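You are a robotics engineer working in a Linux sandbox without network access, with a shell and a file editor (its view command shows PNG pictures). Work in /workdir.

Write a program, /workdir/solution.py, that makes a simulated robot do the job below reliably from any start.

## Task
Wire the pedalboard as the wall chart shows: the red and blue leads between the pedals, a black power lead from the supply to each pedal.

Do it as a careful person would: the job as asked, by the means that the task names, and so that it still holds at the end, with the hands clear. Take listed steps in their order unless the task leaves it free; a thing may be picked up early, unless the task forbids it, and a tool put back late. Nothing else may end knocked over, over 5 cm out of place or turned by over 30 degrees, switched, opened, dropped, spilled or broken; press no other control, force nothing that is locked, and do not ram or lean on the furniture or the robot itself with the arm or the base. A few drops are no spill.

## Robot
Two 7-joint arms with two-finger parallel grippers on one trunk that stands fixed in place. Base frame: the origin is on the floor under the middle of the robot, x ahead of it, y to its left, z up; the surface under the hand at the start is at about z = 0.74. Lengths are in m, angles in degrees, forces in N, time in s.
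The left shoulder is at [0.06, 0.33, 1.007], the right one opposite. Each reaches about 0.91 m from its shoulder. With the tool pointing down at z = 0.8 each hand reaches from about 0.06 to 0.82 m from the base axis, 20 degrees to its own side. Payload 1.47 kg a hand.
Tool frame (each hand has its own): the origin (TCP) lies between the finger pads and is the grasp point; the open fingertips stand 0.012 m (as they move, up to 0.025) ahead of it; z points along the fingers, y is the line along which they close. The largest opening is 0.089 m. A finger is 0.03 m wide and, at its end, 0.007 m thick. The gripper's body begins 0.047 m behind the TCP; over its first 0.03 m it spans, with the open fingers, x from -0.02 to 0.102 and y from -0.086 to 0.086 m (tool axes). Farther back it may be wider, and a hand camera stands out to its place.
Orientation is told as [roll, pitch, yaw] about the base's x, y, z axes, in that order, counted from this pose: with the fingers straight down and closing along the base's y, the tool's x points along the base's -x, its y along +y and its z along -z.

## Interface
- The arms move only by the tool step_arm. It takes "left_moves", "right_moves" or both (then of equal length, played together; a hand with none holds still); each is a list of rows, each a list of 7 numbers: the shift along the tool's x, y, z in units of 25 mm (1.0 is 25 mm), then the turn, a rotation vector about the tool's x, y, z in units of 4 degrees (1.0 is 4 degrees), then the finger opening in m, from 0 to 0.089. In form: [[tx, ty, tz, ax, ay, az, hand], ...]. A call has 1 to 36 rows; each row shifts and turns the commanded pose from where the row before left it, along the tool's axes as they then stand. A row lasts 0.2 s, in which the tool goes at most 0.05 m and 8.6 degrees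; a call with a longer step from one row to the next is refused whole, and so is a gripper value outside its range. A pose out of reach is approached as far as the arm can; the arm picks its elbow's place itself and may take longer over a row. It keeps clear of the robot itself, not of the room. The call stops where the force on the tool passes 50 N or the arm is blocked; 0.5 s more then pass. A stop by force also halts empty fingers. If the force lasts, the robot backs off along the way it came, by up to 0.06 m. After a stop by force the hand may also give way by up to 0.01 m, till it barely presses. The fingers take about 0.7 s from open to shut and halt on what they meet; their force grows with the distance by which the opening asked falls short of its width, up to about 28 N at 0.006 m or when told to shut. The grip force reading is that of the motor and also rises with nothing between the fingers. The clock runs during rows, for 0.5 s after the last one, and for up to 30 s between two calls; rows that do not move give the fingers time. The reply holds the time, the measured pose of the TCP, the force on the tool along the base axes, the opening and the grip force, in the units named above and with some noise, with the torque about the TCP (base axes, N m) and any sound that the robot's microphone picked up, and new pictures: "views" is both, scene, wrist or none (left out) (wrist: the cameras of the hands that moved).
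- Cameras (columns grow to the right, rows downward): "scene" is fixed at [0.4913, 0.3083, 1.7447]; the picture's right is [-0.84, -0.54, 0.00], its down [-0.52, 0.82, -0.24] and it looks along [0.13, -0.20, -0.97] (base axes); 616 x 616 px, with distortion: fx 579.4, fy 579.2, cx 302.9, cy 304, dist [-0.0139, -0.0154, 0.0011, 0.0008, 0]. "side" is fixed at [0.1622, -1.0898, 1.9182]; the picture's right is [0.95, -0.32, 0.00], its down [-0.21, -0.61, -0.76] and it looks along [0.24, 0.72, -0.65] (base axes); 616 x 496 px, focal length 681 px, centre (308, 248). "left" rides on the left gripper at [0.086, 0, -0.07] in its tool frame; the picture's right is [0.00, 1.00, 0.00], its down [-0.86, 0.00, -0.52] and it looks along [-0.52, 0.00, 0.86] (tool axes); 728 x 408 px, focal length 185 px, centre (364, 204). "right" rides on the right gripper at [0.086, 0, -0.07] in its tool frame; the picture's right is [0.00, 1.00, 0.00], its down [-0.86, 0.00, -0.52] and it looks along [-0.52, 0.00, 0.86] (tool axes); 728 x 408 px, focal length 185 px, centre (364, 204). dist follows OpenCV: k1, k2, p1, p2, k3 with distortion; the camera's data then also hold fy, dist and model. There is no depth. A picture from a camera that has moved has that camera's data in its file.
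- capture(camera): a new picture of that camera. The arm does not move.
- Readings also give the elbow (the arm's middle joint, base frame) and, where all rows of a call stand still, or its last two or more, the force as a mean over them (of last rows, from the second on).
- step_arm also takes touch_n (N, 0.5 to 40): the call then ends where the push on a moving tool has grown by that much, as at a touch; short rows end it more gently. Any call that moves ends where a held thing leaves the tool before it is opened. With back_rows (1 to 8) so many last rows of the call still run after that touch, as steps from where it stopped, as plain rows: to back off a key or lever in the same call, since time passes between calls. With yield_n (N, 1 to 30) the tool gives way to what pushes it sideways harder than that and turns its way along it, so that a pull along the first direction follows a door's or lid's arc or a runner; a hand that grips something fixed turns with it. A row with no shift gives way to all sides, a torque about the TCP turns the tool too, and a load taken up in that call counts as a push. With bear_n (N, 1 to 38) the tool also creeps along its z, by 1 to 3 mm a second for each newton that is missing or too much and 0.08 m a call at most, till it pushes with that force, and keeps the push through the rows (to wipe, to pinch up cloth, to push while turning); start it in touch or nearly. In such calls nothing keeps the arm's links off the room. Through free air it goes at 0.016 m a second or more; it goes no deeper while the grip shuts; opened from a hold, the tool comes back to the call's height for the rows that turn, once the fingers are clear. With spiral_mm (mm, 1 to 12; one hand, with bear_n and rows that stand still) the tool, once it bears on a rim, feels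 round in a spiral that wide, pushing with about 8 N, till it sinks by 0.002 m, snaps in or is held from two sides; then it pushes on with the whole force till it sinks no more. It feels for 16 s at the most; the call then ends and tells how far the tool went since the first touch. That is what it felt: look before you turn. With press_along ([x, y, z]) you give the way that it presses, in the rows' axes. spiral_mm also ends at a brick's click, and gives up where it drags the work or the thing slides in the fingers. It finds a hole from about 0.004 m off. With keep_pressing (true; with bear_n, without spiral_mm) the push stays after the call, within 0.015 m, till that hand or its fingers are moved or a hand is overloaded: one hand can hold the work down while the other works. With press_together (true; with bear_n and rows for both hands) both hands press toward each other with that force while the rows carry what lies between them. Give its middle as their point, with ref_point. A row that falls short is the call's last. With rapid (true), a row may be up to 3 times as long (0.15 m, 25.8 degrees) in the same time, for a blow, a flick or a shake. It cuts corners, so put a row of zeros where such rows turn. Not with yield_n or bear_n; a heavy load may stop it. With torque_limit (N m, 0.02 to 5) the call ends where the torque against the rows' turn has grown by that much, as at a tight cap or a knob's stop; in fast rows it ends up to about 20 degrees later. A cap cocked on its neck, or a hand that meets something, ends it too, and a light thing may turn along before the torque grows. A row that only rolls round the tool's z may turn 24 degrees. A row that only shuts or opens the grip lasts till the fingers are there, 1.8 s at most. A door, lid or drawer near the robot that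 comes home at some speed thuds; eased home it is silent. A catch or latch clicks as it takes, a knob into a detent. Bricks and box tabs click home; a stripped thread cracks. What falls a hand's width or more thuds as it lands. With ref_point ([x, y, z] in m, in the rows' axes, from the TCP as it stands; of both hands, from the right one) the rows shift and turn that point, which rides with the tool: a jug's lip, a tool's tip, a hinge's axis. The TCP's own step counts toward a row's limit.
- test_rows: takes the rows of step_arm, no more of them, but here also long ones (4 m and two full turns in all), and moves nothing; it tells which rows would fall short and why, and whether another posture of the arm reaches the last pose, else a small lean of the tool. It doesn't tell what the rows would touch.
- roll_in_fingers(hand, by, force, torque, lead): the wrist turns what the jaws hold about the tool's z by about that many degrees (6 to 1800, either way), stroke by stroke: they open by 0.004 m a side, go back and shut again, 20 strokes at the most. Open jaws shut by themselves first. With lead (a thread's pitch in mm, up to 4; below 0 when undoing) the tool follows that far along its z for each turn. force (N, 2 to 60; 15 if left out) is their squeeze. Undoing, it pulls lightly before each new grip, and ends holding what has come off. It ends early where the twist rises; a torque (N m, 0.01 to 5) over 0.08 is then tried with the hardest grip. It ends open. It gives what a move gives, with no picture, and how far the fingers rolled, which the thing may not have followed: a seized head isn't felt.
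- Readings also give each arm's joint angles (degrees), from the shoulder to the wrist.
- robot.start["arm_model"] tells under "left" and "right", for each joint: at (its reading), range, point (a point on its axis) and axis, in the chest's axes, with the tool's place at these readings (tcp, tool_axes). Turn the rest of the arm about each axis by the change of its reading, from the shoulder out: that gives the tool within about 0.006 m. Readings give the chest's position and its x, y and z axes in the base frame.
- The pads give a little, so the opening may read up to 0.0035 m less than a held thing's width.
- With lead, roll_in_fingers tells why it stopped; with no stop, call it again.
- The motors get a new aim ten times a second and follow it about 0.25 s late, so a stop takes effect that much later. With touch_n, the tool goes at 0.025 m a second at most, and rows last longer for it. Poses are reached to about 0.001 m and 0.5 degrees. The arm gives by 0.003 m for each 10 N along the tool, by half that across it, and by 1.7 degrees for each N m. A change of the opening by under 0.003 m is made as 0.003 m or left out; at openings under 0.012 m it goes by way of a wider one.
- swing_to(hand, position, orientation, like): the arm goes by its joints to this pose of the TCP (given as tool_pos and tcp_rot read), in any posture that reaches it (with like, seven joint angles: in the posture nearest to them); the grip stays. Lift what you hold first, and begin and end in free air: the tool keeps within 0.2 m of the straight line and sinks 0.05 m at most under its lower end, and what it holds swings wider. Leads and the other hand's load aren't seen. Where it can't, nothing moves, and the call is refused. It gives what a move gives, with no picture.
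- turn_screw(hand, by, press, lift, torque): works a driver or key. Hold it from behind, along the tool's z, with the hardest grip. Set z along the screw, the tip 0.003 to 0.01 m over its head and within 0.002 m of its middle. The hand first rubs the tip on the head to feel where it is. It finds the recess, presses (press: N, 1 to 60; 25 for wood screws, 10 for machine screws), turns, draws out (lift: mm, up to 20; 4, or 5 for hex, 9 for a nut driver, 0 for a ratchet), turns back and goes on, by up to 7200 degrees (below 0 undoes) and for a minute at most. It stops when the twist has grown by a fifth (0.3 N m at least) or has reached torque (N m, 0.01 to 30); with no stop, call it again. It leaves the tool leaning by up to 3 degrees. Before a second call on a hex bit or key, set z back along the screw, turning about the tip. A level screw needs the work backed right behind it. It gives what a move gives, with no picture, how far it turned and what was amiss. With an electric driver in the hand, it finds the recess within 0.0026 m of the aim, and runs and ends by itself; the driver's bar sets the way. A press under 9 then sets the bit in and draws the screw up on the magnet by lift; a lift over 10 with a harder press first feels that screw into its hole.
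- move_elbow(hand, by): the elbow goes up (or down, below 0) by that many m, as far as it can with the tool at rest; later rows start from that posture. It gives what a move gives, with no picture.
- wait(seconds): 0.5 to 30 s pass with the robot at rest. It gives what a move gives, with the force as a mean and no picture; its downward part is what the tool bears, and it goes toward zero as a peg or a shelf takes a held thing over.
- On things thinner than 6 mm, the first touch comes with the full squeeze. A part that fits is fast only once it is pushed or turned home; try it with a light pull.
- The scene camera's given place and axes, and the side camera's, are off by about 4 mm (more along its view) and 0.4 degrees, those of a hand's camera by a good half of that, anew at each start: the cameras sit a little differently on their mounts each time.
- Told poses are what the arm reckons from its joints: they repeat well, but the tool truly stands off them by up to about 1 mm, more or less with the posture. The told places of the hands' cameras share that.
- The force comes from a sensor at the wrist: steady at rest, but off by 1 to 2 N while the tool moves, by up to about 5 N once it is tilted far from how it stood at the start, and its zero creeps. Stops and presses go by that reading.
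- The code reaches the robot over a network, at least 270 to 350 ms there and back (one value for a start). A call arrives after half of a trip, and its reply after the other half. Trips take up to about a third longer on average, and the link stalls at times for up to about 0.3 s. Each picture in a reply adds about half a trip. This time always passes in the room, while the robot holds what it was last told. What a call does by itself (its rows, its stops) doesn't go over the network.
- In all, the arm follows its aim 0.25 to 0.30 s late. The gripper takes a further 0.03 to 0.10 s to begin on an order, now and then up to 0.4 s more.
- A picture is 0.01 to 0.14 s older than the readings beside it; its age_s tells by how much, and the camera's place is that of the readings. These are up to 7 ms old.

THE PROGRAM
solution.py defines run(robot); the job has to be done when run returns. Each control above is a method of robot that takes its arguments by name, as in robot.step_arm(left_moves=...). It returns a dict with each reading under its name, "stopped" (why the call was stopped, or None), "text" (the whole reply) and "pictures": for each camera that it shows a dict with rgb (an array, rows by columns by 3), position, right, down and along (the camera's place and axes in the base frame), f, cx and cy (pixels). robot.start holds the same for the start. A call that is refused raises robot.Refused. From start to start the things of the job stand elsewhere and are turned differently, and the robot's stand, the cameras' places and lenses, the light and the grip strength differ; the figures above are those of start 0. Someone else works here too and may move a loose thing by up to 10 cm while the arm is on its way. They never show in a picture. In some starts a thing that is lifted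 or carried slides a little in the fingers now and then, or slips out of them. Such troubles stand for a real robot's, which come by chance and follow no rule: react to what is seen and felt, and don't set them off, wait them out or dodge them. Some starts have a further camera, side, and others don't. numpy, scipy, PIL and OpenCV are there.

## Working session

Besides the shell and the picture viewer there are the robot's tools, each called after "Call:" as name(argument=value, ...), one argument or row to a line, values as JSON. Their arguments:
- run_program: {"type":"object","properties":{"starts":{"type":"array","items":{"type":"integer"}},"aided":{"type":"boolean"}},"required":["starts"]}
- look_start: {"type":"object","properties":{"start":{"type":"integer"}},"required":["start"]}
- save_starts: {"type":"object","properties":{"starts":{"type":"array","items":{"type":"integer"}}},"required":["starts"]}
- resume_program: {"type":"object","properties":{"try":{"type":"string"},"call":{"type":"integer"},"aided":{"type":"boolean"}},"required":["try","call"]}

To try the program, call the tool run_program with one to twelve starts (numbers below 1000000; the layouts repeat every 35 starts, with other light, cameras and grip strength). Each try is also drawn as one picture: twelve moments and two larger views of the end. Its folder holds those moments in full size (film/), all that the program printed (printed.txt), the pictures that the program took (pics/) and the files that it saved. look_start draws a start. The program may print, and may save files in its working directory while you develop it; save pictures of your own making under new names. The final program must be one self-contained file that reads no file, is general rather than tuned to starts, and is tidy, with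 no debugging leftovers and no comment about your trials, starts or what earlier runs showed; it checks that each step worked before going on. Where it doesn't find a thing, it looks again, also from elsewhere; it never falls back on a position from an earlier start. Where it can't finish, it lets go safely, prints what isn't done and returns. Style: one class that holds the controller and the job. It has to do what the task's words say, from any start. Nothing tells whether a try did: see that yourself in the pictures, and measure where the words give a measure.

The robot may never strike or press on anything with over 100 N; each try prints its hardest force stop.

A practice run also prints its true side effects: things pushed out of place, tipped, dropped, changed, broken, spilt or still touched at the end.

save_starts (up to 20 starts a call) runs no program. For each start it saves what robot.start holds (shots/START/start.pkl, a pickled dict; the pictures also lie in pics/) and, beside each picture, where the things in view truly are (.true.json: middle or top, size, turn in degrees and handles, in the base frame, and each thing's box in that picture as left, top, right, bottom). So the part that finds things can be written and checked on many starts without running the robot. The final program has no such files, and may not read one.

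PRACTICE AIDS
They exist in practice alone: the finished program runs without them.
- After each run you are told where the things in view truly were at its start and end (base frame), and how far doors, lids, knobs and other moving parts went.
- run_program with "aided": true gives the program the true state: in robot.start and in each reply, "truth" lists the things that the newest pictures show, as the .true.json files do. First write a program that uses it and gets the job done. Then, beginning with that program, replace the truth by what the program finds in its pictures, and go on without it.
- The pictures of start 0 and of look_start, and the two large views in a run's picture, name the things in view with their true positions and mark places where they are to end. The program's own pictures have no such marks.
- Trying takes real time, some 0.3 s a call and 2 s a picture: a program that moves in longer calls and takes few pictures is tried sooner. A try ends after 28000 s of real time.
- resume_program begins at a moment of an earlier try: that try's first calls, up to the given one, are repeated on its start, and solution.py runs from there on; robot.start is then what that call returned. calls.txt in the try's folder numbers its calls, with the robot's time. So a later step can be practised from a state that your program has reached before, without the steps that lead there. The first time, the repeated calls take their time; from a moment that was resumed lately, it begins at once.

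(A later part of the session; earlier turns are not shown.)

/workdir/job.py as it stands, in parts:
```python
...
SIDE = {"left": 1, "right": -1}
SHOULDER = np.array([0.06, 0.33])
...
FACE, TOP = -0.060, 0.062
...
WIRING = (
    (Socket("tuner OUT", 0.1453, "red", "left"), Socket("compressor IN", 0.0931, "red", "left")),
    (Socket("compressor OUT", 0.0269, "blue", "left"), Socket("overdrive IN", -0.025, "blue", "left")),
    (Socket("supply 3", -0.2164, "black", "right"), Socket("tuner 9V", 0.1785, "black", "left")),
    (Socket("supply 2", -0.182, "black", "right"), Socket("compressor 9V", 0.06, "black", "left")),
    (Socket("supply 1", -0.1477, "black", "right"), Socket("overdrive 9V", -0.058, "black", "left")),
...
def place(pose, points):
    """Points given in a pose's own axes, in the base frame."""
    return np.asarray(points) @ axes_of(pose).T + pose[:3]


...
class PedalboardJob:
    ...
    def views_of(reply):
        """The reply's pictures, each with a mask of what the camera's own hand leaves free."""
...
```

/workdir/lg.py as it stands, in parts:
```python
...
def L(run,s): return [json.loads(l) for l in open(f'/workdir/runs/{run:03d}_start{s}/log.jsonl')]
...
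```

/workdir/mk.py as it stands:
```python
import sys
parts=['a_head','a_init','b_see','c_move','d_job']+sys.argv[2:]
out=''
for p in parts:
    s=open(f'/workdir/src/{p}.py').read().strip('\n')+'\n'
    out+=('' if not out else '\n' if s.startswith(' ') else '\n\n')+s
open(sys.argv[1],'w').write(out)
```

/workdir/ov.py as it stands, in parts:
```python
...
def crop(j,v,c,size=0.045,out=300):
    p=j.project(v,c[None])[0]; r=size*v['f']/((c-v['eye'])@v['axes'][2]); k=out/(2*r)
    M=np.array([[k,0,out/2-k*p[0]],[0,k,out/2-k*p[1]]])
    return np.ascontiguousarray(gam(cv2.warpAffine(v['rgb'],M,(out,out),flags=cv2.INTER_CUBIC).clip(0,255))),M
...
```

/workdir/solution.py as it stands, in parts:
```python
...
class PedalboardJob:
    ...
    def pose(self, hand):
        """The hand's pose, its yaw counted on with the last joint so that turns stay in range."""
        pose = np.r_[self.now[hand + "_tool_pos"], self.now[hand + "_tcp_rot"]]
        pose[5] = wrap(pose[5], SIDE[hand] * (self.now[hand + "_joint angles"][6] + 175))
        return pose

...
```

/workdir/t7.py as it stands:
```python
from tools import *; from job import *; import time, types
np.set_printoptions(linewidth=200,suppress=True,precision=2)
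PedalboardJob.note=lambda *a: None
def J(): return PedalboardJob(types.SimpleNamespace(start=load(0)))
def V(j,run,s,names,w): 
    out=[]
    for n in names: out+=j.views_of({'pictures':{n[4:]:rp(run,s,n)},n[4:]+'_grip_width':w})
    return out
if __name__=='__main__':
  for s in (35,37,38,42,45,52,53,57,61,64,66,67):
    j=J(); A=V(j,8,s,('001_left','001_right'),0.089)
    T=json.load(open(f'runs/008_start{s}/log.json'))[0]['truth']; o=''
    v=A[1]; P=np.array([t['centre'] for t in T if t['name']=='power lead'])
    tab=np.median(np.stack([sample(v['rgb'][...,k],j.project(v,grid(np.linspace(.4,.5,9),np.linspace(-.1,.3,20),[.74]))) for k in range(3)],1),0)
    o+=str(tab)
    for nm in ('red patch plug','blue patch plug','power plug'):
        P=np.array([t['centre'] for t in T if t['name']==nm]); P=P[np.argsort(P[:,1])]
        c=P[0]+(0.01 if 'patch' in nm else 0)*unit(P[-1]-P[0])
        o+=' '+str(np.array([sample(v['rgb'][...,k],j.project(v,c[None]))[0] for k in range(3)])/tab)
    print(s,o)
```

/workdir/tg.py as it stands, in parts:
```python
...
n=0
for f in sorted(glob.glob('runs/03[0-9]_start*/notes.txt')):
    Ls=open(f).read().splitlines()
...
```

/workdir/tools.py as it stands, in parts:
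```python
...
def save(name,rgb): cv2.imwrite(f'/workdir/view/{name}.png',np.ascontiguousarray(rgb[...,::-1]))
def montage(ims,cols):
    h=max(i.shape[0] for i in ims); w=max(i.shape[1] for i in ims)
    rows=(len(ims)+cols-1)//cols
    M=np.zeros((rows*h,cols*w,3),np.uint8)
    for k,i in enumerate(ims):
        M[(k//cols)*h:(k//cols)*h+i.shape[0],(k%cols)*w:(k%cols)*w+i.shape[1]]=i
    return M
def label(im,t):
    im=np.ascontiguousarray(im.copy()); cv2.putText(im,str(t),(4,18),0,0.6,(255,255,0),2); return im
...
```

Call:
run_program(
  starts=[325,339,401,410,418,427],
)

```text
start 325: the program ran to its end; ended at 973 s after 391 calls; force stops 0; side effects: none; picture: runs/036_start325/film.png
truly, at the start (base frame, m): red patch lead middle [0.587, 0.387, 0.744]; red patch plug middle [0.595, 0.495, 0.747], turned -7.0 degrees; red patch plug middle [0.579, 0.28, 0.747], turned -10.0 degrees; blue patch lead middle [0.584, 0.083, 0.744]; blue patch plug middle [0.577, 0.191, 0.747], turned 1.0 degrees; blue patch plug middle [0.59, -0.025, 0.747], turned -2.0 degrees; power lead middle [0.517, 0.162, 0.742]; power plug middle [0.494, 0.417, 0.746], turned 5.0 degrees; power plug middle [0.536, -0.093, 0.746], turned -175.0 degrees; power lead middle [0.449, 0.267, 0.742]; power plug middle [0.441, 0.523, 0.746], turned 2.0 degrees; power plug middle [0.454, 0.012, 0.746], turned -179.0 degrees; power lead middle [0.383, 0.114, 0.742]; power plug middle [0.377, 0.369, 0.746], turned 1.0 degrees; power plug middle [0.385, -0.142, 0.746], turned -179.0 degrees; polishing cloth middle [0.547, -0.215, 0.752], its own corners [[0.498, -0.115, 0.742], [0.442, -0.289, 0.741], [0.646, -0.308, 0.741], [0.639, -0.122, 0.741]], 44% lying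 open
truly, at the end (base frame, m): red patch lead middle [0.572, 0.289, 0.778]; red patch plug middle [0.638, 0.267, 0.782], turned 89.0 degrees; red patch plug middle [0.638, 0.319, 0.782], turned 104.0 degrees; blue patch lead middle [0.569, 0.171, 0.777]; blue patch plug middle [0.636, 0.201, 0.782], turned -90.0 degrees; blue patch plug middle [0.636, 0.149, 0.782], turned -91.0 degrees; power lead middle [0.548, 0.155, 0.756]; power plug middle [0.631, 0.352, 0.782], turned -89.0 degrees; power plug middle [0.625, -0.041, 0.781], turned -98.0 degrees; power lead middle [0.505, 0.11, 0.756]; power plug middle [0.625, -0.008, 0.781], turned -100.0 degrees; power lead middle [0.496, 0.062, 0.759]; power plug middle [0.627, 0.116, 0.782], turned -90.0 degrees; power plug middle [0.626, 0.026, 0.782], turned -93.0 degrees; pedalboard middle [0.704, 0.171, 0.778], turned -91.0 degrees; polishing cloth middle [0.547, -0.215, 0.752], its own corners [[0.498, -0.115, 0.742], [0.442, -0.289, 0.741], [0.646, -0.308, 0.741], [0.639, -0.122, 0.741]], 44% lying open
Setback: the black plug slipped out of the fingers
Setback: the black plug slipped out of the fingers
Setback: the fingers landed on something beside the black plug
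Setback: the black plug slipped out of the fingers
All ten plugs are home.
time 972.7

start 339: the program ran to its end; ended at 1568 s after 645 calls; force stops 0; side effects: none; picture: runs/036_start339/film.png
truly, at the start (base frame, m): red patch lead middle [0.615, 0.314, 0.744]; red patch plug middle [0.622, 0.422, 0.747], turned -6.0 degrees; red patch plug middle [0.609, 0.206, 0.747], turned -9.0 degrees; blue patch lead middle [0.634, -0.013, 0.744]; blue patch plug middle [0.63, 0.095, 0.747], turned 0.0 degrees; blue patch plug middle [0.637, -0.121, 0.747], turned -3.0 degrees; power lead middle [0.577, 0.097, 0.742]; power plug middle [0.575, 0.353, 0.746], turned 0.0 degrees; power plug middle [0.577, -0.159, 0.746], turned -180.0 degrees; power lead middle [0.534, 0.113, 0.742]; power plug middle [0.535, 0.369, 0.746], turned -1.0 degrees; power plug middle [0.53, -0.143, 0.746], turned 179.0 degrees; power lead middle [0.486, 0.036, 0.742]; power plug middle [0.514, 0.29, 0.746], turned -7.0 degrees; power plug middle [0.455, -0.218, 0.746], turned 173.0 degrees; polishing cloth middle [0.648, -0.315, 0.752], its own corners [[0.598, -0.215, 0.742], [0.542, -0.389, 0.741], [0.746, -0.408, 0.741], [0.739, -0.222, 0.741]], 44% lying open
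truly, at the end (base frame, m): red patch lead middle [0.629, 0.273, 0.779]; red patch plug middle [0.698, 0.261, 0.782], turned 99.0 degrees; red patch plug middle [0.69, 0.313, 0.782], turned 117.0 degrees; blue patch lead middle [0.646, 0.156, 0.777]; blue patch plug middle [0.707, 0.196, 0.782], turned 93.0 degrees; blue patch plug middle [0.715, 0.144, 0.782], turned -82.0 degrees; power lead middle [0.528, -0.203, 0.745]; power plug middle [0.549, -0.04, 0.746], turned -39.0 degrees; power plug middle [0.659, -0.154, 0.748], turned 29.0 degrees; power lead middle [0.563, -0.123, 0.75]; power plug middle [0.54, -0.015, 0.746], turned -48.0 degrees; power plug middle [0.734, -0.046, 0.782], turned -80.0 degrees; power lead middle [0.388, -0.127, 0.713]; power plug middle [0.534, 0.007, 0.746], turned -44.0 degrees; power plug middle [0.451, -0.252, 0.747], turned -114.0 degrees; polishing cloth middle [0.648, -0.315, 0.751], its own corners [[0.6, -0.205, 0.743], [0.542, -0.389, 0.741], [0.747, -0.408, 0.741], [0.739, -0.217, 0.741]], 46% lying open
Setback: the red plug slipped out of the fingers
Setback: the blue plug slipped out of the fingers
Setback: the black plug slipped out of the fingers
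Setback: the plug did not snap into supply 3
Setback: the plug did not snap into supply 3
Setback: the plug did not snap into supply 3
Setback: the plug did not snap into supply 3
Setback: the plug did not snap into supply 3
Setback: the plug did not snap into supply 3
Setback: no plug was seen to follow the black lead
Setback: the plug did not snap into supply 3
Setback: the black plug is no longer there
Setback: the black plug is no longer there
Setback: the black plug is no longer there
Setback: the fingers landed on something beside the black plug
Setback: the fingers landed on something beside the black plug
Setback: the fingers landed on something beside the black plug
Setback: the fingers landed on something beside the black plug
Not done: no plug is home in tuner 9V, supply 2, compressor 9V, supply 1, overdrive 9V
time 1568.0

start 401: the program ran to its end; ended at 915 s after 390 calls; force stops 0; side effects: none; picture: runs/036_start401/film.png
truly, at the start (base frame, m): red patch lead middle [0.58, 0.283, 0.744]; red patch plug middle [0.58, 0.391, 0.747], turned -3.0 degrees; red patch plug middle [0.58, 0.175, 0.747], turned -5.0 degrees; blue patch lead middle [0.586, -0.029, 0.744]; blue patch plug middle [0.596, 0.078, 0.747], turned -8.0 degrees; blue patch plug middle [0.575, -0.137, 0.747], turned -11.0 degrees; power lead middle [0.531, 0.049, 0.742]; power plug middle [0.555, 0.303, 0.746], turned -6.0 degrees; power plug middle [0.505, -0.206, 0.746], turned 174.0 degrees; power lead middle [0.478, 0.029, 0.742]; power plug middle [0.535, 0.277, 0.746], turned -23.0 degrees; power plug middle [0.448, -0.224, 0.746], turned 174.0 degrees; power lead middle [0.475, 0.181, 0.743]; power plug middle [0.486, 0.436, 0.746], turned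 -4.0 degrees; power plug middle [0.463, -0.074, 0.746], turned -180.0 degrees; polishing cloth middle [0.597, -0.315, 0.752], its own corners [[0.548, -0.215, 0.742], [0.492, -0.39, 0.741], [0.696, -0.408, 0.741], [0.689, -0.222, 0.741]], 44% lying open
truly, at the end (base frame, m): red patch lead middle [0.611, 0.265, 0.777]; red patch plug middle [0.677, 0.241, 0.782], turned 88.0 degrees; red patch plug middle [0.678, 0.294, 0.782], turned -99.0 degrees; blue patch lead middle [0.607, 0.147, 0.777]; blue patch plug middle [0.674, 0.176, 0.782], turned -87.0 degrees; blue patch plug middle [0.673, 0.123, 0.782], turned -92.0 degrees; power lead middle [0.585, 0.131, 0.757]; power plug middle [0.671, 0.327, 0.782], turned -91.0 degrees; power plug middle [0.658, -0.067, 0.782], turned -96.0 degrees; power lead middle [0.543, 0.083, 0.757]; power plug middle [0.667, 0.209, 0.782], turned -85.0 degrees; power plug middle [0.659, -0.033, 0.782], turned 110.0 degrees; power lead middle [0.533, 0.032, 0.757]; power plug middle [0.663, 0.091, 0.782], turned -74.0 degrees; power plug middle [0.66, 0.001, 0.782], turned 99.0 degrees; polishing cloth middle [0.597, -0.315, 0.752], its own corners [[0.548, -0.215, 0.742], [0.492, -0.39, 0.741], [0.696, -0.408, 0.741], [0.689, -0.222, 0.741]], 44% lying open
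Setback: the blue plug slipped out of the fingers
Setback: the blue plug slipped out of the fingers
Setback: the blue plug slipped out of the fingers
Setback: the black plug is no longer there
Setback: the black plug is no longer there
Setback: the fingers landed on something beside the black plug
All ten plugs are home.
time 914.7

start 410: the program ran to its end; ended at 829 s after 334 calls; force stops 0; side effects: none; picture: runs/036_start410/film.png
truly, at the start (base frame, m): red patch lead middle [0.595, 0.278, 0.744]; red patch plug middle [0.578, 0.385, 0.747], turned 7.0 degrees; red patch plug middle [0.611, 0.171, 0.747], turned 4.0 degrees; blue patch lead middle [0.607, -0.041, 0.744]; blue patch plug middle [0.614, 0.066, 0.747], turned -6.0 degrees; blue patch plug middle [0.6, -0.149, 0.747], turned -9.0 degrees; power lead middle [0.516, 0.05, 0.742]; power plug middle [0.525, 0.306, 0.746], turned -2.0 degrees; power plug middle [0.504, -0.205, 0.746], turned 178.0 degrees; power lead middle [0.492, 0.125, 0.742]; power plug middle [0.506, 0.381, 0.746], turned -3.0 degrees; power plug middle [0.475, -0.13, 0.746], turned 177.0 degrees; power lead middle [0.433, -0.023, 0.742]; power plug middle [0.433, 0.233, 0.746], turned 0.0 degrees; power plug middle [0.432, -0.279, 0.746], turned 180.0 degrees; pedalboard middle [0.724, 0.102, 0.778], turned -93.0 degrees
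truly, at the end (base frame, m): red patch lead middle [0.598, 0.224, 0.778]; red patch plug middle [0.664, 0.2, 0.782], turned 87.0 degrees; red patch plug middle [0.666, 0.252, 0.782], turned -105.0 degrees; blue patch lead middle [0.593, 0.107, 0.777]; blue patch plug middle [0.661, 0.135, 0.782], turned -72.0 degrees; blue patch plug middle [0.658, 0.082, 0.782], turned -93.0 degrees; power lead middle [0.571, 0.092, 0.757]; power plug middle [0.66, 0.286, 0.782], turned -91.0 degrees; power plug middle [0.64, -0.108, 0.782], turned -96.0 degrees; power lead middle [0.526, 0.046, 0.758]; power plug middle [0.654, 0.168, 0.782], turned -94.0 degrees; power plug middle [0.642, -0.074, 0.782], turned 98.0 degrees; power lead middle [0.516, -0.004, 0.759]; power plug middle [0.648, 0.05, 0.782], turned -92.0 degrees; power plug middle [0.644, -0.04, 0.782], turned 174.0 degrees; polishing cloth middle [0.597, -0.315, 0.752], its own corners [[0.548, -0.215, 0.742], [0.492, -0.39, 0.741], [0.696, -0.408, 0.741], [0.689, -0.222, 0.741]], 44% lying open
Setback: the red plug slipped out of the fingers
Setback: the black plug slipped out of the fingers
All ten plugs are home.
time 828.5

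start 418: the program ran to its end; ended at 924 s after 381 calls; force stops 0; side effects: none; picture: runs/036_start418/film.png
truly, at the start (base frame, m): red patch lead middle [0.567, 0.263, 0.744]; red patch plug middle [0.57, 0.37, 0.747], turned -4.0 degrees; red patch plug middle [0.563, 0.155, 0.747], turned -7.0 degrees; blue patch lead middle [0.591, -0.07, 0.744]; blue patch plug middle [0.57, 0.036, 0.747], turned 9.0 degrees; blue patch plug middle [0.612, -0.176, 0.747], turned 6.0 degrees; power lead middle [0.516, 0.036, 0.742]; power plug middle [0.535, 0.29, 0.746], turned -4.0 degrees; power plug middle [0.492, -0.218, 0.746], turned 176.0 degrees; power lead middle [0.504, 0.18, 0.743]; power plug middle [0.5, 0.434, 0.746], turned 1.0 degrees; power plug middle [0.521, -0.073, 0.746], turned -165.0 degrees; power lead middle [0.398, 0.098, 0.742]; power plug middle [0.392, 0.354, 0.746], turned 1.0 degrees; power plug middle [0.402, -0.158, 0.746], turned -179.0 degrees
truly, at the end (base frame, m): red patch lead middle [0.579, 0.242, 0.777]; red patch plug middle [0.647, 0.225, 0.782], turned -84.0 degrees; red patch plug middle [0.643, 0.277, 0.782], turned -87.0 degrees; blue patch lead middle [0.588, 0.128, 0.781]; blue patch plug middle [0.652, 0.159, 0.782], turned 94.0 degrees; blue patch plug middle [0.656, 0.107, 0.782], turned 95.0 degrees; power lead middle [0.531, 0.053, 0.757]; power plug middle [0.641, 0.191, 0.782], turned -83.0 degrees; power plug middle [0.66, -0.05, 0.782], turned -100.0 degrees; power lead middle [0.569, 0.105, 0.756]; power plug middle [0.632, 0.309, 0.782], turned -80.0 degrees; power plug middle [0.663, -0.084, 0.782], turned -88.0 degrees; power lead middle [0.524, 0.011, 0.759]; power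 plug middle [0.651, 0.074, 0.782], turned -87.0 degrees; power plug middle [0.658, -0.016, 0.782], turned -92.0 degrees; polishing cloth middle [0.598, -0.315, 0.752], its own corners [[0.548, -0.215, 0.742], [0.492, -0.389, 0.741], [0.696, -0.408, 0.741], [0.689, -0.222, 0.741]], 44% lying open
Setback: the plug did not snap into tuner OUT
Setback: the board was not found
Setback: the board was not found
Setback: the board was not found
Setback: the blue plug slipped out of the fingers
Setback: the blue plug slipped out of the fingers
Setback: the blue plug slipped out of the fingers
All ten plugs are home.
time 923.4

start 427: the program ran to its end; ended at 904 s after 355 calls; force stops 0; side effects: none; picture: runs/036_start427/film.png
truly, at the start (base frame, m): red patch lead middle [0.626, 0.314, 0.744]; red patch plug middle [0.617, 0.422, 0.747], turned 2.0 degrees; red patch plug middle [0.635, 0.206, 0.747], turned -1.0 degrees; blue patch lead middle [0.626, -0.074, 0.744]; blue patch plug middle [0.62, 0.034, 0.747], turned 1.0 degrees; blue patch plug middle [0.632, -0.181, 0.747], turned -2.0 degrees; power lead middle [0.581, 0.077, 0.742]; power plug middle [0.583, 0.332, 0.746], turned -1.0 degrees; power plug middle [0.577, -0.179, 0.746], turned 179.0 degrees; power lead middle [0.496, 0.127, 0.742]; power plug middle [0.534, 0.379, 0.746], turned -9.0 degrees; power plug middle [0.455, -0.126, 0.746], turned 171.0 degrees; power lead middle [0.502, 0.006, 0.743]; power plug middle [0.514, 0.261, 0.746], turned -9.0 degrees; power plug middle [0.487, -0.25, 0.746], turned 177.0 degrees; polishing cloth middle [0.647, -0.315, 0.752], its own corners [[0.598, -0.215, 0.742], [0.542, -0.39, 0.741], [0.746, -0.408, 0.741], [0.739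, -0.222, 0.741]], 44% lying open
truly, at the end (base frame, m): red patch lead middle [0.604, 0.23, 0.777]; red patch plug middle [0.672, 0.213, 0.782], turned 94.0 degrees; red patch plug middle [0.668, 0.266, 0.782], turned 94.0 degrees; blue patch lead middle [0.612, 0.113, 0.778]; blue patch plug middle [0.676, 0.148, 0.782], turned 88.0 degrees; blue patch plug middle [0.68, 0.096, 0.782], turned -86.0 degrees; power lead middle [0.591, 0.095, 0.757]; power plug middle [0.658, 0.298, 0.781], turned -79.0 degrees; power plug middle [0.684, -0.095, 0.782], turned 102.0 degrees; power lead middle [0.545, 0.01, 0.758]; power plug middle [0.674, 0.062, 0.782], turned -85.0 degrees; power plug middle [0.679, -0.027, 0.781], turned -101.0 degrees; power lead middle [0.553, 0.045, 0.757]; power plug middle [0.666, 0.18, 0.782], turned -90.0 degrees; power plug middle [0.682, -0.061, 0.782], turned 117.0 degrees; polishing cloth middle [0.647, -0.315, 0.752], its own corners [[0.598, -0.215, 0.742], [0.542, -0.39, 0.741], [0.746, -0.408, 0.741], [0.739, -0.222, 0.741]], 44% lying open
Setback: the blue plug slipped out of the fingers
Setback: the black plug slipped out of the fingers
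Setback: the black plug slipped out of the fingers
All ten plugs are home.
time 904.2
```

```bash
cd /workdir && grep -v -E " (fit|watch|eased|merits|fits|landed|follower|drawn) " runs/036_start339/notes.txt | cut -c1-140 | awk '$1>=170 && $1<=470' | sed 's/): the force on the tool changed/T/; s/): it sank and bears again, or i/S/' | uniq
```

```text
174 t=416 grasp [581.3 -154.5 746.0 0.0 0.0 282.0] 0.0120
180 t=428 DROP supply 3 [667.9 -69.4 828.1 13.7 -0.1 -9.6]
185 t=435 SETBACK the black plug slipped out of the fingers
189 t=446 sockets [763.1 179.4 740.0 0.0 0.0 4.8] 4/0.81 3/0.67 3/0.86 3/0.91 -0/-0.26
189 t=446 socket supply 3
189 t=446 plan [658.1 -149.0 746.0 0.0 0.0 318.0] right [  0.    1.5 180. ] True
195 t=463 grasp [656.6 -147.7 746.0 0.0 0.0 318.0] 0.0120
201 t=474 refit [761.6 180.6 740.0 0.0 0.0 4.5] [-2.5 1.5 0.0 -0.9 0.0 -0.3]
203 t=478 at [-2.3 -2.5  0.5] [-0.8 -2.   0.6]  T
204 t=488 at [ 9.4 -3.9  4. ] [-2.4 -1.7 -4.5]  S
209 t=498 holding [-1.  -1.6 19.5]
209 t=498 at [ 8.4 -5.1 -0.3] [ 0.6  1.  -1.1]  
211 t=501 at [ 9.9 -5.  -1.9] [-19.6  -6.    5.8]  
212 t=502 holding [-0.9 -1.4 19.6]
212 t=502 at [10.  -4.9 -2.1] [ 2.2  1.4 -3. ]  
214 t=505 at [10.3 -5.  -1.4] [-17.8  -5.7   4.2]  
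216 t=508 at [-10.8  -5.5  -1.2] [-0.3  0.4 -0.8]  
221 t=520 SETBACK the plug did not snap into supply 3
225 t=532 sockets [767.9 179.2 740.0 0.0 0.0 5.9] 4/0.77 4/0.69 4/0.85 5/0.88 5/-0.35
225 t=532 socket supply 3
225 t=532 plan [656.9 -147.5 746.0 0.0 0.0 318.0] right [  0.    3.1 180. ] True
231 t=548 grasp [655.4 -146.5 746.0 0.0 0.0 318.0] 0.0120
239 t=564 refit [766.1 181.1 740.0 0.0 0.0 5.4] [-4.1 2.7 0.0 -1.0 0.0 -0.6]
241 t=568 at [-1.9 -0.1  0.5] [-1.9  0.2  0.3]  T
242 t=585 at [ 5.1 -4.3  2.3] [-5.1  7.5  4.8]  
247 t=595 holding [-0.8 -1.4 20.1]
247 t=595 at [ 4.8 -4.2  0.2] [ 0.8  1.2 -1.4]  
249 t=598 at [ 6.8 -4.5 -0.6] [-18.   -4.6   3. ]  
250 t=599 holding [-0.6 -1.4 20.1]
250 t=599 at [ 6.8 -4.4 -0.8] [ 1.4  2.7 -3.6]  
252 t=601 at [ 7.3 -4.5 -1.4] [-17.1  -4.    1.1]  
254 t=604 at [-10.3  -3.6   0.3] [-0.2  0.4 -0.5]  
259 t=617 SETBACK the plug did not snap into supply 3
263 t=628 sockets [769.7 179.2 740.0 0.0 0.0 6.4] 4/0.80 4/0.88 4/0.88 4/0.94 4/-0.19
263 t=628 socket supply 3
263 t=628 plan [658.7 -147.5 746.0 0.0 0.0 342.0] right [  0.    3.8 180. ] True
269 t=646 grasp [656.1 -146.7 746.0 0.0 0.0 342.0] 0.0115
277 t=661 refit [768.2 180.5 740.0 0.0 0.0 6.0] [-3.3 1.9 0.0 0.0 0.0 -0.4]
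279 t=665 at [-1.7 -1.  -0.3] [-0.6 -0.2 -0.4]  T
280 t=678 at [ 5.6 -2.8  2.3] [-2.  -0.8 -1.9]  S
285 t=688 holding [ 1.6 -2.1 19.2]
285 t=688 at [ 5.  -3.7 -0.1] [ 0.3  0.6 -1. ]  
287 t=690 at [ 8.4 -3.9 -1.3] [-16.8  -5.2   2.5]  
288 t=692 holding [ 0.6 -1.9 19.6]
288 t=692 at [ 8.3 -3.9 -1.5] [-0.6  1.9 -2.9]  
290 t=694 at [ 9.7 -4.1 -1.9] [-16.6  -4.1   1.5]  
292 t=697 at [-9.2 -4.  -0.1] [-0.2  0.4 -0.3]  
297 t=710 SETBACK the plug did not snap into supply 3
301 t=722 sockets [772.9 179.7 740.0 0.0 0.0 7.4] 4/0.77 3/0.60 3/0.91 4/0.93 0/-0.17
301 t=722 socket supply 3
301 t=722 plan [657.4 -146.0 746.0 0.0 0.0 348.0] right [  0.   5. 180.] True
307 t=739 grasp [655.1 -146.0 746.0 0.0 0.0 348.0] 0.0115
315 t=755 refit [771.3 180.4 740.0 0.0 0.0 6.9] [-3.7 1.4 0.0 0.0 0.0 -0.5]
317 t=759 at [-0.8 -2.2  1. ] [-1.4 -1.9  0.4]  T
318 t=769 at [ 6.4 -2.5  2.2] [-2.6 -1.5 -2.9]  S
324 t=779 holding [ 2.6 -2.1 20.4]
324 t=779 at [ 5.1 -3.8  0. ] [ 0.5  0.5 -1.1]  
326 t=781 at [ 7.  -4.  -0.3] [-19.2  -7.    4.9]  
327 t=782 holding [ 3.1 -1.9 20.1]
327 t=782 at [ 7.  -3.9 -0.5] [ 0.9  1.  -2.1]  
329 t=785 at [ 7.2 -3.7 -0.7] [-19.3  -6.    2.3]  
331 t=788 at [-10.8  -3.7   0.4] [-0.6  0.1 -0.7]  
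336 t=800 SETBACK the plug did not snap into supply 3
340 t=812 sockets [775.5 179.6 740.0 0.0 0.0 7.9] 4/0.82 4/0.65 4/0.93 5/0.93 5/-0.31
340 t=812 socket supply 3
340 t=812 plan [657.0 -146.0 746.0 0.0 0.0 354.0] right [  0.    5.8 180. ] True
346 t=829 grasp [654.6 -146.8 746.0 0.0 0.0 354.0] 0.0115
354 t=846 refit [772.6 181.7 740.0 0.0 0.0 7.4] [-4.8 2.6 0.0 0.0 0.0 -0.5]
356 t=850 at [-1.1  1.4  0.4] [-1.  -0.1 -0.1]  T
357 t=858 at [ 4.5 -3.7  2.5] [-0.9  0.4 -1.1]  S
362 t=868 holding [ 2.  -1.7 18.4]
362 t=868 at [ 2.  -4.5  0.3] [-1.2 -0.2 -1.2]  
364 t=870 at [ 5.9 -4.4 -0.2] [-21.   -7.5   6. ]  
365 t=871 holding [ 1.4 -1.6 19.4]
365 t=871 at [ 5.7 -4.3 -0.5] [ 1.   1.3 -3.1]  
367 t=873 at [ 6.9 -4.5 -0.5] [-18.4  -5.4   1.7]  
369 t=876 at [-10.   -4.2   0.7] [-0.3  0.5 -0.5]  
374 t=889 SETBACK the plug did not snap into supply 3
378 t=899 sockets [776.9 180.1 740.0 0.0 0.0 8.3] 5/0.77 4/0.87 5/0.84 3/0.94 0/-0.19
378 t=899 socket supply 3
378 t=899 plan [653.9 -149.0 746.0 0.0 0.0 6.0] right [  0.   6. 180.] True
384 t=917 grasp [653.4 -148.9 746.0 0.0 0.0 354.0] 0.0115
394 t=937 refit [775.3 181.1 740.0 0.0 0.0 7.8] [-3.6 1.6 0.0 0.0 0.0 -0.5]
396 t=941 at [-2.4  0.9  1.2] [-0.8  0.1 -0.2]  T
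397 t=948 at [ 2.9 -3.2  1.9] [-1.   0.7 -1.4]  S
403 t=958 holding [ 1.1 -0.2 21.1]
403 t=958 at [ 2.2 -3.5  0.3] [ 0.4  0.3 -1.3]  
405 t=960 at [ 5.1 -3.5 -0.4] [-21.7  -7.4   5.5]  
406 t=962 holding [ 0.7 -0.5 21.2]
406 t=962 at [ 4.8 -3.4 -0.7] [ 1.   1.1 -2.8]  
408 t=964 at [ 6.9 -3.6 -1.9] [-17.9  -5.    0. ]  
410 t=967 at [-10.3  -3.5   1. ] [-0.4  0.3 -0.2]  
415 t=980 SETBACK the plug did not snap into supply 3
419 t=991 sockets [778.4 180.1 740.0 0.0 0.0 8.8] 4/0.83 4/0.70 4/0.90 4/0.94 -0/-0.22
419 t=991 socket supply 3
419 t=991 plan [661.4 -147.5 746.0 0.0 0.0 24.0] right [  0.   6. 180.] True
425 t=1008 grasp [655.6 -151.8 746.0 0.0 0.0 30.0] 0.0115
446 t=1054 SETBACK no plug was seen to follow the black lead
450 t=1064 sockets [777.3 181.3 740.0 0.0 0.0 8.7] 3/0.83 4/0.61 3/0.85 4/0.88 4/-0.25
450 t=1064 socket supply 3
450 t=1064 plan [499.8 -150.5 746.0 0.0 0.0 270.0] right [  0.   6. 180.] True
456 t=1080 grasp [496.8 -162.0 746.0 0.0 0.0 270.0] 0.0120
462 t=1093 refit [776.9 182.6 740.0 0.0 0.0 8.0] [-3.3 2.1 0.0 0.0 0.0 -0.7]
464 t=1097 at [12.1  0.5 -0.3] [-0.6  0.2 -0.4]  
470 t=1108 holding [ 1.3 -0.3 20.8]
470 t=1108 at [11.8  1.1  0.9] [-0.4  0.2 -0.4]  
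```

```bash
cd /workdir && cat > pst.py <<'E'
import glob,re,math,collections,sys
import numpy as np
from job import *
S={x.name:x for p in WIRING for x in p}
rows=[]
for f in sorted(glob.glob(sys.argv[1]+'_start*/notes.txt')):
    cur=None
    for l in open(f):
        w=l.replace('[',' ').replace(']',' ').split()
        if w[2]=='sockets': board=np.array([float(x) for x in w[3:9]])*[1e-3,1e-3,1e-3,1,1,1]
        if w[2]=='socket':
            s=S[' '.join(w[3:])]; cur=None
            if s.colour=='black':
                x,y=place(board,[FACE-0.02,s.y,0])[:2]
                cur=dict(f=f[5:17],s=s,st=math.dist((x,SIDE[s.hand]*y),SHOULDER),at=[],snap=None,holds=0,refit=None,yaw=board[5]); rows.append(cur)
        if cur is None: continue
        if w[2]=='refit': cur['refit']=[float(x) for x in w[9:15]]
        if w[2]=='holding': cur['holds']+=1
        if w[2]=='at':
            cur['at'].append([float(x) for x in w[3:9]]+[cur['holds']])
            if 'snap' in l and cur['snap'] is None: cur['snap']=cur['holds']
rows=[r for r in rows if r['at']]
if __name__=='__main__':
  for hand in ('right','left'):
    for lo,hi in ((0,.6),(.6,.64),(.64,.67),(.67,.69),(.69,.71),(.71,.8)):
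        R=[r for r in rows if r['s'].hand==hand and lo<=r['st']<hi]
        if not R: continue
        H=[next(a for a in r['at'] if a[6]==1) for r in R if r['holds']]
        print(hand,lo,hi,len(R),collections.Counter(r['snap'] for r in R),'refit',np.mean([r['refit'] for r in R],0)[[0,1,5]].round(1),'at hold',np.mean(H,0)[:3].round(1),np.std(H,0)[:3].round(1))
E
python pst.py 'runs/03[0-6]'
```

```text
right 0 0.6 20 Counter({1: 17, None: 3}) refit [-2.4 -0.1 -0.1] at hold [ 2.   0.  -0.7] [1.2 0.8 0.5]
right 0.6 0.64 25 Counter({1: 21, None: 3, 2: 1}) refit [-2.5  0.1 -0.1] at hold [ 3.7 -0.3 -0.6] [2.8 1.4 0.4]
right 0.64 0.67 54 Counter({1: 51, None: 2, 2: 1}) refit [-2.5 -0.2 -0.1] at hold [ 2.9 -0.3 -0.6] [2.  1.4 0.3]
right 0.67 0.69 23 Counter({1: 22, 0: 1}) refit [-2.5  0.4 -0.2] at hold [ 1.9 -0.9 -0.5] [1.3 1.4 0.4]
right 0.69 0.71 13 Counter({1: 12, None: 1}) refit [-2.1  0.1 -0.2] at hold [ 3.6 -0.3 -0.5] [2.6 1.8 0.5]
right 0.71 0.8 15 Counter({None: 9, 1: 5, 0: 1}) refit [-2.9  0.4 -0.4] at hold [ 3.3 -2.3  0.1] [2.8 1.8 0.5]
left 0 0.6 66 Counter({1: 64, None: 2}) refit [-1.5  0.2 -0.1] at hold [ 2.3 -0.2 -0.6] [1.4 0.9 0.4]
left 0.6 0.64 44 Counter({1: 44}) refit [-1.8  0.2 -0.1] at hold [ 2.3 -0.3 -0.5] [1.  0.9 0.3]
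left 0.64 0.67 23 Counter({1: 23}) refit [-2.2  0.4 -0. ] at hold [ 2.   0.1 -0.7] [1.1 1.  0.3]
left 0.67 0.69 3 Counter({1: 3}) refit [-2.5 -0.6  0. ] at hold [ 3.2 -0.4 -0.4] [0.8 0.7 0.3]
left 0.69 0.71 2 Counter({1: 2}) refit [-2.7  1.4 -0.5] at hold [ 2.8 -0.7 -0.8] [0.6 0.1 0.4]
```

```bash
cd /workdir && sed -n 236,256p runs/036_start339/calls.txt | cut -c1-200; cat src/exp4.py; python - <<'E'
from lg import L
G=L(36,339)
for e in G:
    if 246<=e['n']<=252: print(e['n'],e['call'],e['right_tool_pos'],e['right_tcp_rot'],e['right_wrist_force'],e['right_ft_torque'],e['right_joint angles'],e['left_wrist_force'])
E
```

```text
236 556.6 s capture
237 560.8 s step_arm
238 561.1 s capture
239 564.0 s step_arm
240 566.1 s step_arm
241 568.0 s step_arm
242 585.4 s step_arm
243 586.5 s step_arm
244 591.4 s step_arm
245 593.3 s step_arm
246 594.4 s step_arm
247 595.4 s step_arm
248 596.6 s step_arm
249 597.7 s step_arm
250 598.7 s step_arm
251 599.8 s step_arm
252 600.9 s step_arm
253 601.9 s step_arm
254 604.0 s step_arm
255 607.6 s step_arm
256 609.9 s step_arm

def run(robot):
    j = PedalboardJob(robot)
    hand = min(SIDE, key=lambda h: j.pose(h)[2])
    j.opening[hand] = 0.0
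    p0 = j.pose(hand)
    A = axes_of(np.r_[0, 0, 0, 0, 0, p0[5] - 180])
    idle = j.force(hand)
    def show(tag):
        p = j.pose(hand)
        F = (j.force(hand) - idle) @ A
        print(tag, "aim", (1e3 * (j.aim[hand] - p0)[:3] @ A).round(1), "at", (1e3 * (p - p0)[:3] @ A).round(1), "F", F.round(1), j.now.get("heard") or "")
        return F
    def go(d, **o):
        j.move({hand: [j.aim[hand] + np.r_[A @ d, 0, 0, 0]]}, step=0.05, free=False, **o)
    for k in range(3):
        go(np.array([-0.001, 0, 0])); show("back")
    go(np.array([0.014 if hand == "right" else 0.02, 0, 0])); show("jab")
246 step_arm [0.7019, -0.0535, 0.801] [-19.0, 7.4, -176.1] [0.0, 1.2, -1.1] [-0.03, 0.02, -0.01] [0.8, 51.3, 26.2, 79.1, -4.6, 41.5, 13.8] [2.8, -1.1, 13.5]
247 step_arm [0.7017, -0.0535, 0.801] [-19.0, 7.5, -176.1] [0.8, 1.2, -1.4] [-0.01, 0.0, -0.02] [0.8, 51.3, 26.2, 79.1, -4.6, 41.4, 13.8] [-0.8, -1.4, 20.1]
248 step_arm [0.6978, -0.0541, 0.8008] [-19.0, 7.4, -176.0] [-1.7, 0.6, -0.4] [-0.02, 0.03, -0.02] [0.5, 50.6, 26.3, 80.3, -4.5, 41.0, 13.8] [-0.5, -1.3, 19.7]
249 step_arm [0.704, -0.0533, 0.8003] [-18.9, 6.9, -175.6] [-18.0, -4.6, 3.0] [-0.07, 0.24, 0.04] [1.1, 52.3, 26.1, 77.0, -4.7, 43.1, 13.4] [1.0, -1.0, 19.0]
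250 step_arm [0.7037, -0.0531, 0.8] [-19.0, 7.5, -176.1] [1.4, 2.7, -3.6] [-0.04, 0.09, 0.01] [1.0, 51.7, 26.0, 78.4, -4.6, 41.6, 13.8] [-0.6, -1.4, 20.1]
251 step_arm [0.6996, -0.0534, 0.8002] [-19.0, 7.4, -176.1] [-1.5, 1.7, -3.6] [-0.05, 0.12, 0.01] [0.7, 51.0, 26.1, 79.7, -4.5, 41.1, 13.8] [-0.5, -1.6, 19.8]
252 step_arm [0.7046, -0.0529, 0.7996] [-18.8, 6.5, -175.8] [-17.1, -4.0, 1.1] [-0.11, 0.25, 0.0] [1.5, 52.7, 25.8, 76.3, -4.5, 43.7, 13.7] [1.5, -1.3, 19.3]
```

```bash
cd /workdir && cat > pst2.py <<'E'
from pst import *
for r in rows:
    if r['s'].hand=='right' and (r['st']>=0.70 or r['snap'] is None):
        H=[a for a in r['at'] if a[6]==1]
        print(r['f'],r['s'].name,'%.3f'%r['st'],'yaw',r['yaw'],r['snap'],r['refit'][:2],'spiral',r['at'][1][:3] if len(r['at'])>1 else '', 'hold',H[0][:3] if H else '', 'push',H[1][:6] if len(H)>1 else '')
E
python pst2.py 'runs/03[0-6]'
```

```text
030_start227 supply 1 0.701 yaw -0.6 1 [-1.9, -0.9] spiral [2.6, -0.1, -1.4] hold [1.4, 0.6, -0.3] push [7.3, 0.4, -0.7, -18.8, -5.0, 2.3]
031_start175 supply 3 0.631 yaw 2.9 None [-2.3, 2.7] spiral [7.4, -3.7, 3.3] hold [6.0, -3.9, -1.0] push [7.9, -3.6, -1.9, -19.3, -4.1, 5.6]
031_start175 supply 1 0.662 yaw 4.4 None [-2.5, 1.7] spiral [0.3, -2.2, 0.8] hold [-0.5, -2.2, -1.1] push [5.1, -2.4, -3.0, -19.5, -6.6, 2.6]
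031_start176 supply 2 0.614 yaw 0.7 None [-2.9, 4.3] spiral [4.9, -1.7, 1.1] hold [3.7, -1.8, -1.4] push [7.8, -1.5, -1.2, -11.4, -3.7, 1.3]
031_start214 supply 1 0.592 yaw -2.7 None [-2.5, -0.5] spiral [4.4, 0.4, 1.8] hold [3.2, 0.4, -1.4] push [7.2, 0.7, -1.5, -12.1, -2.4, 1.6]
031_start221 supply 3 0.591 yaw -6.9 None [-3.1, -1.2] spiral [5.4, 1.8, 1.5] hold [3.9, 1.6, -1.0] push [7.5, 1.6, -1.4, -15.4, -1.9, 7.9]
032_start188 supply 2 0.600 yaw 0.2 None [-2.1, -0.3] spiral [1.9, 0.1, 10.8] hold  push 
032_start193 supply 3 0.656 yaw -1.5 None [-2.2, 5.4] spiral [2.4, -2.5, 1.9] hold [1.3, -2.1, -1.2] push [6.2, -1.9, -2.2, -16.1, -3.4, 4.2]
032_start201 supply 3 0.710 yaw 8.6 1 [-1.9, -1.7] spiral [1.6, 0.0, 1.1] hold [0.6, -0.6, -0.5] push [6.2, -0.5, -0.4, -20.0, -6.8, 5.2]
032_start201 supply 2 0.722 yaw 8.9 1 [-2.7, -3.1] spiral [3.4, 0.4, 0.2] hold [2.3, 0.1, -0.9] push [7.9, 0.0, -0.6, -15.8, -5.7, 3.5]
032_start201 supply 1 0.733 yaw 8.9 0 [-1.5, -4.0] spiral [6.5, 0.8, -0.1] hold  push 
034_start206 supply 3 0.608 yaw 7.5 None [-2.4, -1.9] spiral [8.6, -1.1, 3.1] hold [7.2, -1.6, -0.7] push [9.7, -1.6, -0.9, -17.4, -6.0, 4.5]
034_start283 supply 2 0.705 yaw 7.6 1 [-2.4, -2.0] spiral [3.8, 0.8, -1.1] hold [2.2, 1.0, -1.2] push [8.6, 1.0, -1.0, -12.8, -3.9, 3.2]
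034_start283 supply 1 0.713 yaw 7.8 1 [-2.1, -1.9] spiral [3.0, 1.2, 0.5] hold [2.1, 0.8, -0.6] push [7.7, 0.8, -0.5, -15.2, -5.8, 3.5]
035_start339 supply 3 0.702 yaw 5.2 1 [-1.7, -1.6] spiral [4.0, 0.8, 1.1] hold [2.3, 0.4, -0.9] push [8.3, 0.4, -0.5, -13.4, -4.5, 3.3]
035_start339 supply 2 0.716 yaw 5.1 None [-1.9, 1.6] spiral [2.3, -2.8, 2.2] hold [1.9, -3.2, 0.5] push [5.7, -3.2, -0.6, -19.4, -6.8, 4.1]
035_start339 supply 2 0.717 yaw 5.2 None [-2.7, 2.6] spiral [3.5, -3.4, 1.3] hold [3.1, -3.8, -0.1] push [5.9, -3.9, -1.7, -21.4, -6.3, 3.3]
035_start339 supply 2 0.719 yaw 5.5 None [-2.0, 0.2] spiral [4.1, -1.9, 2.6] hold [3.1, -2.7, -0.2] push [6.1, -2.3, -2.4, -19.5, -6.6, 3.0]
035_start339 supply 2 0.723 yaw 6.2 1 [-2.2, -0.1] spiral [4.5, -1.5, 3.5] hold [3.2, -2.3, 0.8] push [9.5, -2.1, 0.2, -11.9, -3.6, 2.2]
035_start353 supply 1 0.708 yaw 7.3 1 [-0.9, 1.0] spiral [5.7, -0.5, 1.9] hold [5.1, -0.9, 0.2] push [10.3, -0.9, 0.1, -11.4, -3.7, 1.4]
036_start339 supply 3 0.703 yaw 4.8 None [-2.5, 1.5] spiral [9.4, -3.9, 4.0] hold [8.4, -5.1, -0.3] push [9.9, -5.0, -1.9, -19.6, -6.0, 5.8]
036_start339 supply 3 0.711 yaw 5.9 None [-4.1, 2.7] spiral [5.1, -4.3, 2.3] hold [4.8, -4.2, 0.2] push [6.8, -4.5, -0.6, -18.0, -4.6, 3.0]
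036_start339 supply 3 0.714 yaw 6.4 None [-3.3, 1.9] spiral [5.6, -2.8, 2.3] hold [5.0, -3.7, -0.1] push [8.4, -3.9, -1.3, -16.8, -5.2, 2.5]
036_start339 supply 3 0.720 yaw 7.4 None [-3.7, 1.4] spiral [6.4, -2.5, 2.2] hold [5.1, -3.8, 0.0] push [7.0, -4.0, -0.3, -19.2, -7.0, 4.9]
036_start339 supply 3 0.724 yaw 7.9 None [-4.8, 2.6] spiral [4.5, -3.7, 2.5] hold [2.0, -4.5, 0.3] push [5.9, -4.4, -0.2, -21.0, -7.5, 6.0]
036_start339 supply 3 0.727 yaw 8.3 None [-3.6, 1.6] spiral [2.9, -3.2, 1.9] hold [2.2, -3.5, 0.3] push [5.1, -3.5, -0.4, -21.7, -7.4, 5.5]
036_start339 supply 3 0.729 yaw 8.7 None [-3.3, 2.1] spiral [12.1, 0.5, -0.3] hold [11.8, 1.1, 0.9] push [12.6, 1.1, 1.2, -22.8, -9.2, 6.5]
036_start339 supply 3 0.730 yaw 8.8 1 [-3.0, 0.5] spiral [1.9, -1.8, 2.4] hold [-0.9, -2.2, 0.5] push [8.3, -2.5, 0.3, -20.6, -7.5, 4.9]
```

```bash
cd /workdir && cat > src/exp5.py <<'E'


def run(robot):
    j = PedalboardJob.__new__(PedalboardJob)
    j.robot, j.now = robot, robot.start
    for cam in ("right", "left", "scene"):
        r = robot.capture(camera=cam)
        for t in r.get("truth", []):
            if t["name"] == "pedalboard" or (t["name"] == "power plug" and t["centre"][2] > 0.76) or "suppl" in t["name"]:
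                print(cam, {k: v for k, v in t.items() if k != "box"})
    print(j.pose("right"), j.pose("left"))
E
python mk.py solution.py dev1 exp5; tail -15 solution.py
```

```text
def run(robot):
    job = PedalboardJob(Logged(robot))
    job.work()
    print("time", job.now["time_s"])


def run(robot):
    j = PedalboardJob.__new__(PedalboardJob)
    j.robot, j.now = robot, robot.start
    for cam in ("right", "left", "scene"):
        r = robot.capture(camera=cam)
        for t in r.get("truth", []):
            if t["name"] == "pedalboard" or (t["name"] == "power plug" and t["centre"][2] > 0.76) or "suppl" in t["name"]:
                print(cam, {k: v for k, v in t.items() if k != "box"})
    print(j.pose("right"), j.pose("left"))
```

Call:
resume_program(
  try="036_start339",
  call=247,
  aided=true,
)

```text
start 339: the program ran to its end; ended at 597 s after 3 calls; force stops 0; side effects: pedalboard is still touched; power lead b is still touched; picture: runs/037_start339/film.png
truly, at the start (base frame, m): red patch lead middle [0.615, 0.314, 0.744]; red patch plug middle [0.622, 0.422, 0.747], turned -6.0 degrees; red patch plug middle [0.609, 0.206, 0.747], turned -9.0 degrees; blue patch lead middle [0.634, -0.013, 0.744]; blue patch plug middle [0.63, 0.095, 0.747], turned 0.0 degrees; blue patch plug middle [0.637, -0.121, 0.747], turned -3.0 degrees; power lead middle [0.577, 0.097, 0.742]; power plug middle [0.575, 0.353, 0.746], turned 0.0 degrees; power plug middle [0.577, -0.159, 0.746], turned -180.0 degrees; power lead middle [0.534, 0.113, 0.742]; power plug middle [0.535, 0.369, 0.746], turned -1.0 degrees; power plug middle [0.53, -0.143, 0.746], turned 179.0 degrees; power lead middle [0.486, 0.036, 0.742]; power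 plug middle [0.514, 0.29, 0.746], turned -7.0 degrees; power plug middle [0.455, -0.218, 0.746], turned 173.0 degrees; polishing cloth middle [0.648, -0.315, 0.752], its own corners [[0.598, -0.215, 0.742], [0.542, -0.389, 0.741], [0.746, -0.408, 0.741], [0.739, -0.222, 0.741]], 44% lying open
truly, at the end (base frame, m): red patch lead middle [0.623, 0.278, 0.779]; red patch plug middle [0.692, 0.264, 0.782], turned 96.0 degrees; red patch plug middle [0.687, 0.316, 0.782], turned 107.0 degrees; blue patch lead middle [0.635, 0.161, 0.777]; blue patch plug middle [0.698, 0.198, 0.782], turned 92.0 degrees; blue patch plug middle [0.703, 0.146, 0.782], turned -85.0 degrees; power lead middle [0.564, 0.039, 0.748]; power plug middle [0.569, 0.259, 0.746], turned -1.0 degrees; power plug middle [0.709, -0.045, 0.78], turned -97.0 degrees; power lead middle [0.526, 0.109, 0.742]; power plug middle [0.537, 0.363, 0.746], turned -1.0 degrees; power plug middle [0.531, -0.144, 0.746], turned -172.0 degrees; power lead middle [0.485, 0.034, 0.742]; power plug middle [0.517, 0.288, 0.746], turned -6.0 degrees; power plug middle [0.457, -0.22, 0.746], turned -6.0 degrees; pedalboard middle [0.768, 0.176, 0.778], turned -84.0 degrees
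right {'name': 'power plug', 'centre': [0.709, -0.045, 0.78], 'size': [0.012, 0.012, 0.046], 'yaw': -97.0, 'tilt': 94, 'foot_top_z': [0.771, 0.79]}
right {'name': 'pedalboard', 'centre': [0.768, 0.176, 0.778], 'size': [0.5, 0.125, 0.077], 'yaw': -84.0, 'tilt': 0, 'foot_top_z': [0.74, 0.817]}
left {'name': 'power plug', 'centre': [0.709, -0.045, 0.78], 'size': [0.012, 0.012, 0.046], 'yaw': -97.0, 'tilt': 94, 'foot_top_z': [0.771, 0.79]}
left {'name': 'pedalboard', 'centre': [0.768, 0.176, 0.778], 'size': [0.5, 0.125, 0.077], 'yaw': -84.0, 'tilt': 0, 'foot_top_z': [0.74, 0.817]}
scene {'name': 'power plug', 'centre': [0.709, -0.045, 0.78], 'size': [0.012, 0.012, 0.046], 'yaw': -97.0, 'tilt': 94, 'foot_top_z': [0.771, 0.79]}
scene {'name': 'pedalboard', 'centre': [0.768, 0.176, 0.778], 'size': [0.5, 0.125, 0.077], 'yaw': -84.0, 'tilt': 0, 'foot_top_z': [0.74, 0.817]}
[ 7.018e-01 -5.360e-02  8.011e-01 -1.900e+01  7.500e+00 -1.761e+02] [ 7.659e-01  2.151e-01  8.293e-01  1.370e+01 -9.600e+00  2.729e+02]
```

```bash
cd /workdir && ls runs/037_start339 runs/037_start339/pics && cat > z1.py <<'E'
from ov import *
j=J()
ims=[]
for n,c in (('001','right'),('002','left'),('003','scene')):
    try: p=rp(37,339,f'{n}_{c}')
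    except Exception as e: print(e); continue
    v=j.views_of({'pictures':{c:p},c+'_grip_width':0.012})[0]
    ims.append(label(crop(j,v,np.array([0.728,-0.045,0.782]),0.05,420)[0],c))
save('a',montage(ims,3))
E
python z1.py
```

```text
runs/037_start339:
calls.txt
film
film.png
pics
printed.txt
solution.py

runs/037_start339/pics:
296_right.json
296_right.png
297_left.json
297_left.png
298_scene.json
298_scene.png
[Errno 2] No such file or directory: '/workdir/runs/037_start339/pics/001_right.json'
[Errno 2] No such file or directory: '/workdir/runs/037_start339/pics/002_left.json'
[Errno 2] No such file or directory: '/workdir/runs/037_start339/pics/003_scene.json'Traceback (most recent call last):
  File "/workdir/z1.py", line 9, in <module>
    save('a',montage(ims,3))
             ~~~~~~~^^^^^^^
  File "/workdir/tools.py", line 12, in montage
    h=max(i.shape[0] for i in ims); w=max(i.shape[1] for i in ims)
ValueError: max() iterable argument is empty
```

```bash
cd /workdir && sed -i "s/'001'/'296'/; s/'002'/'297'/; s/'003'/'298'/" z1.py && python z1.py && echo ok
```

```text
ok
```

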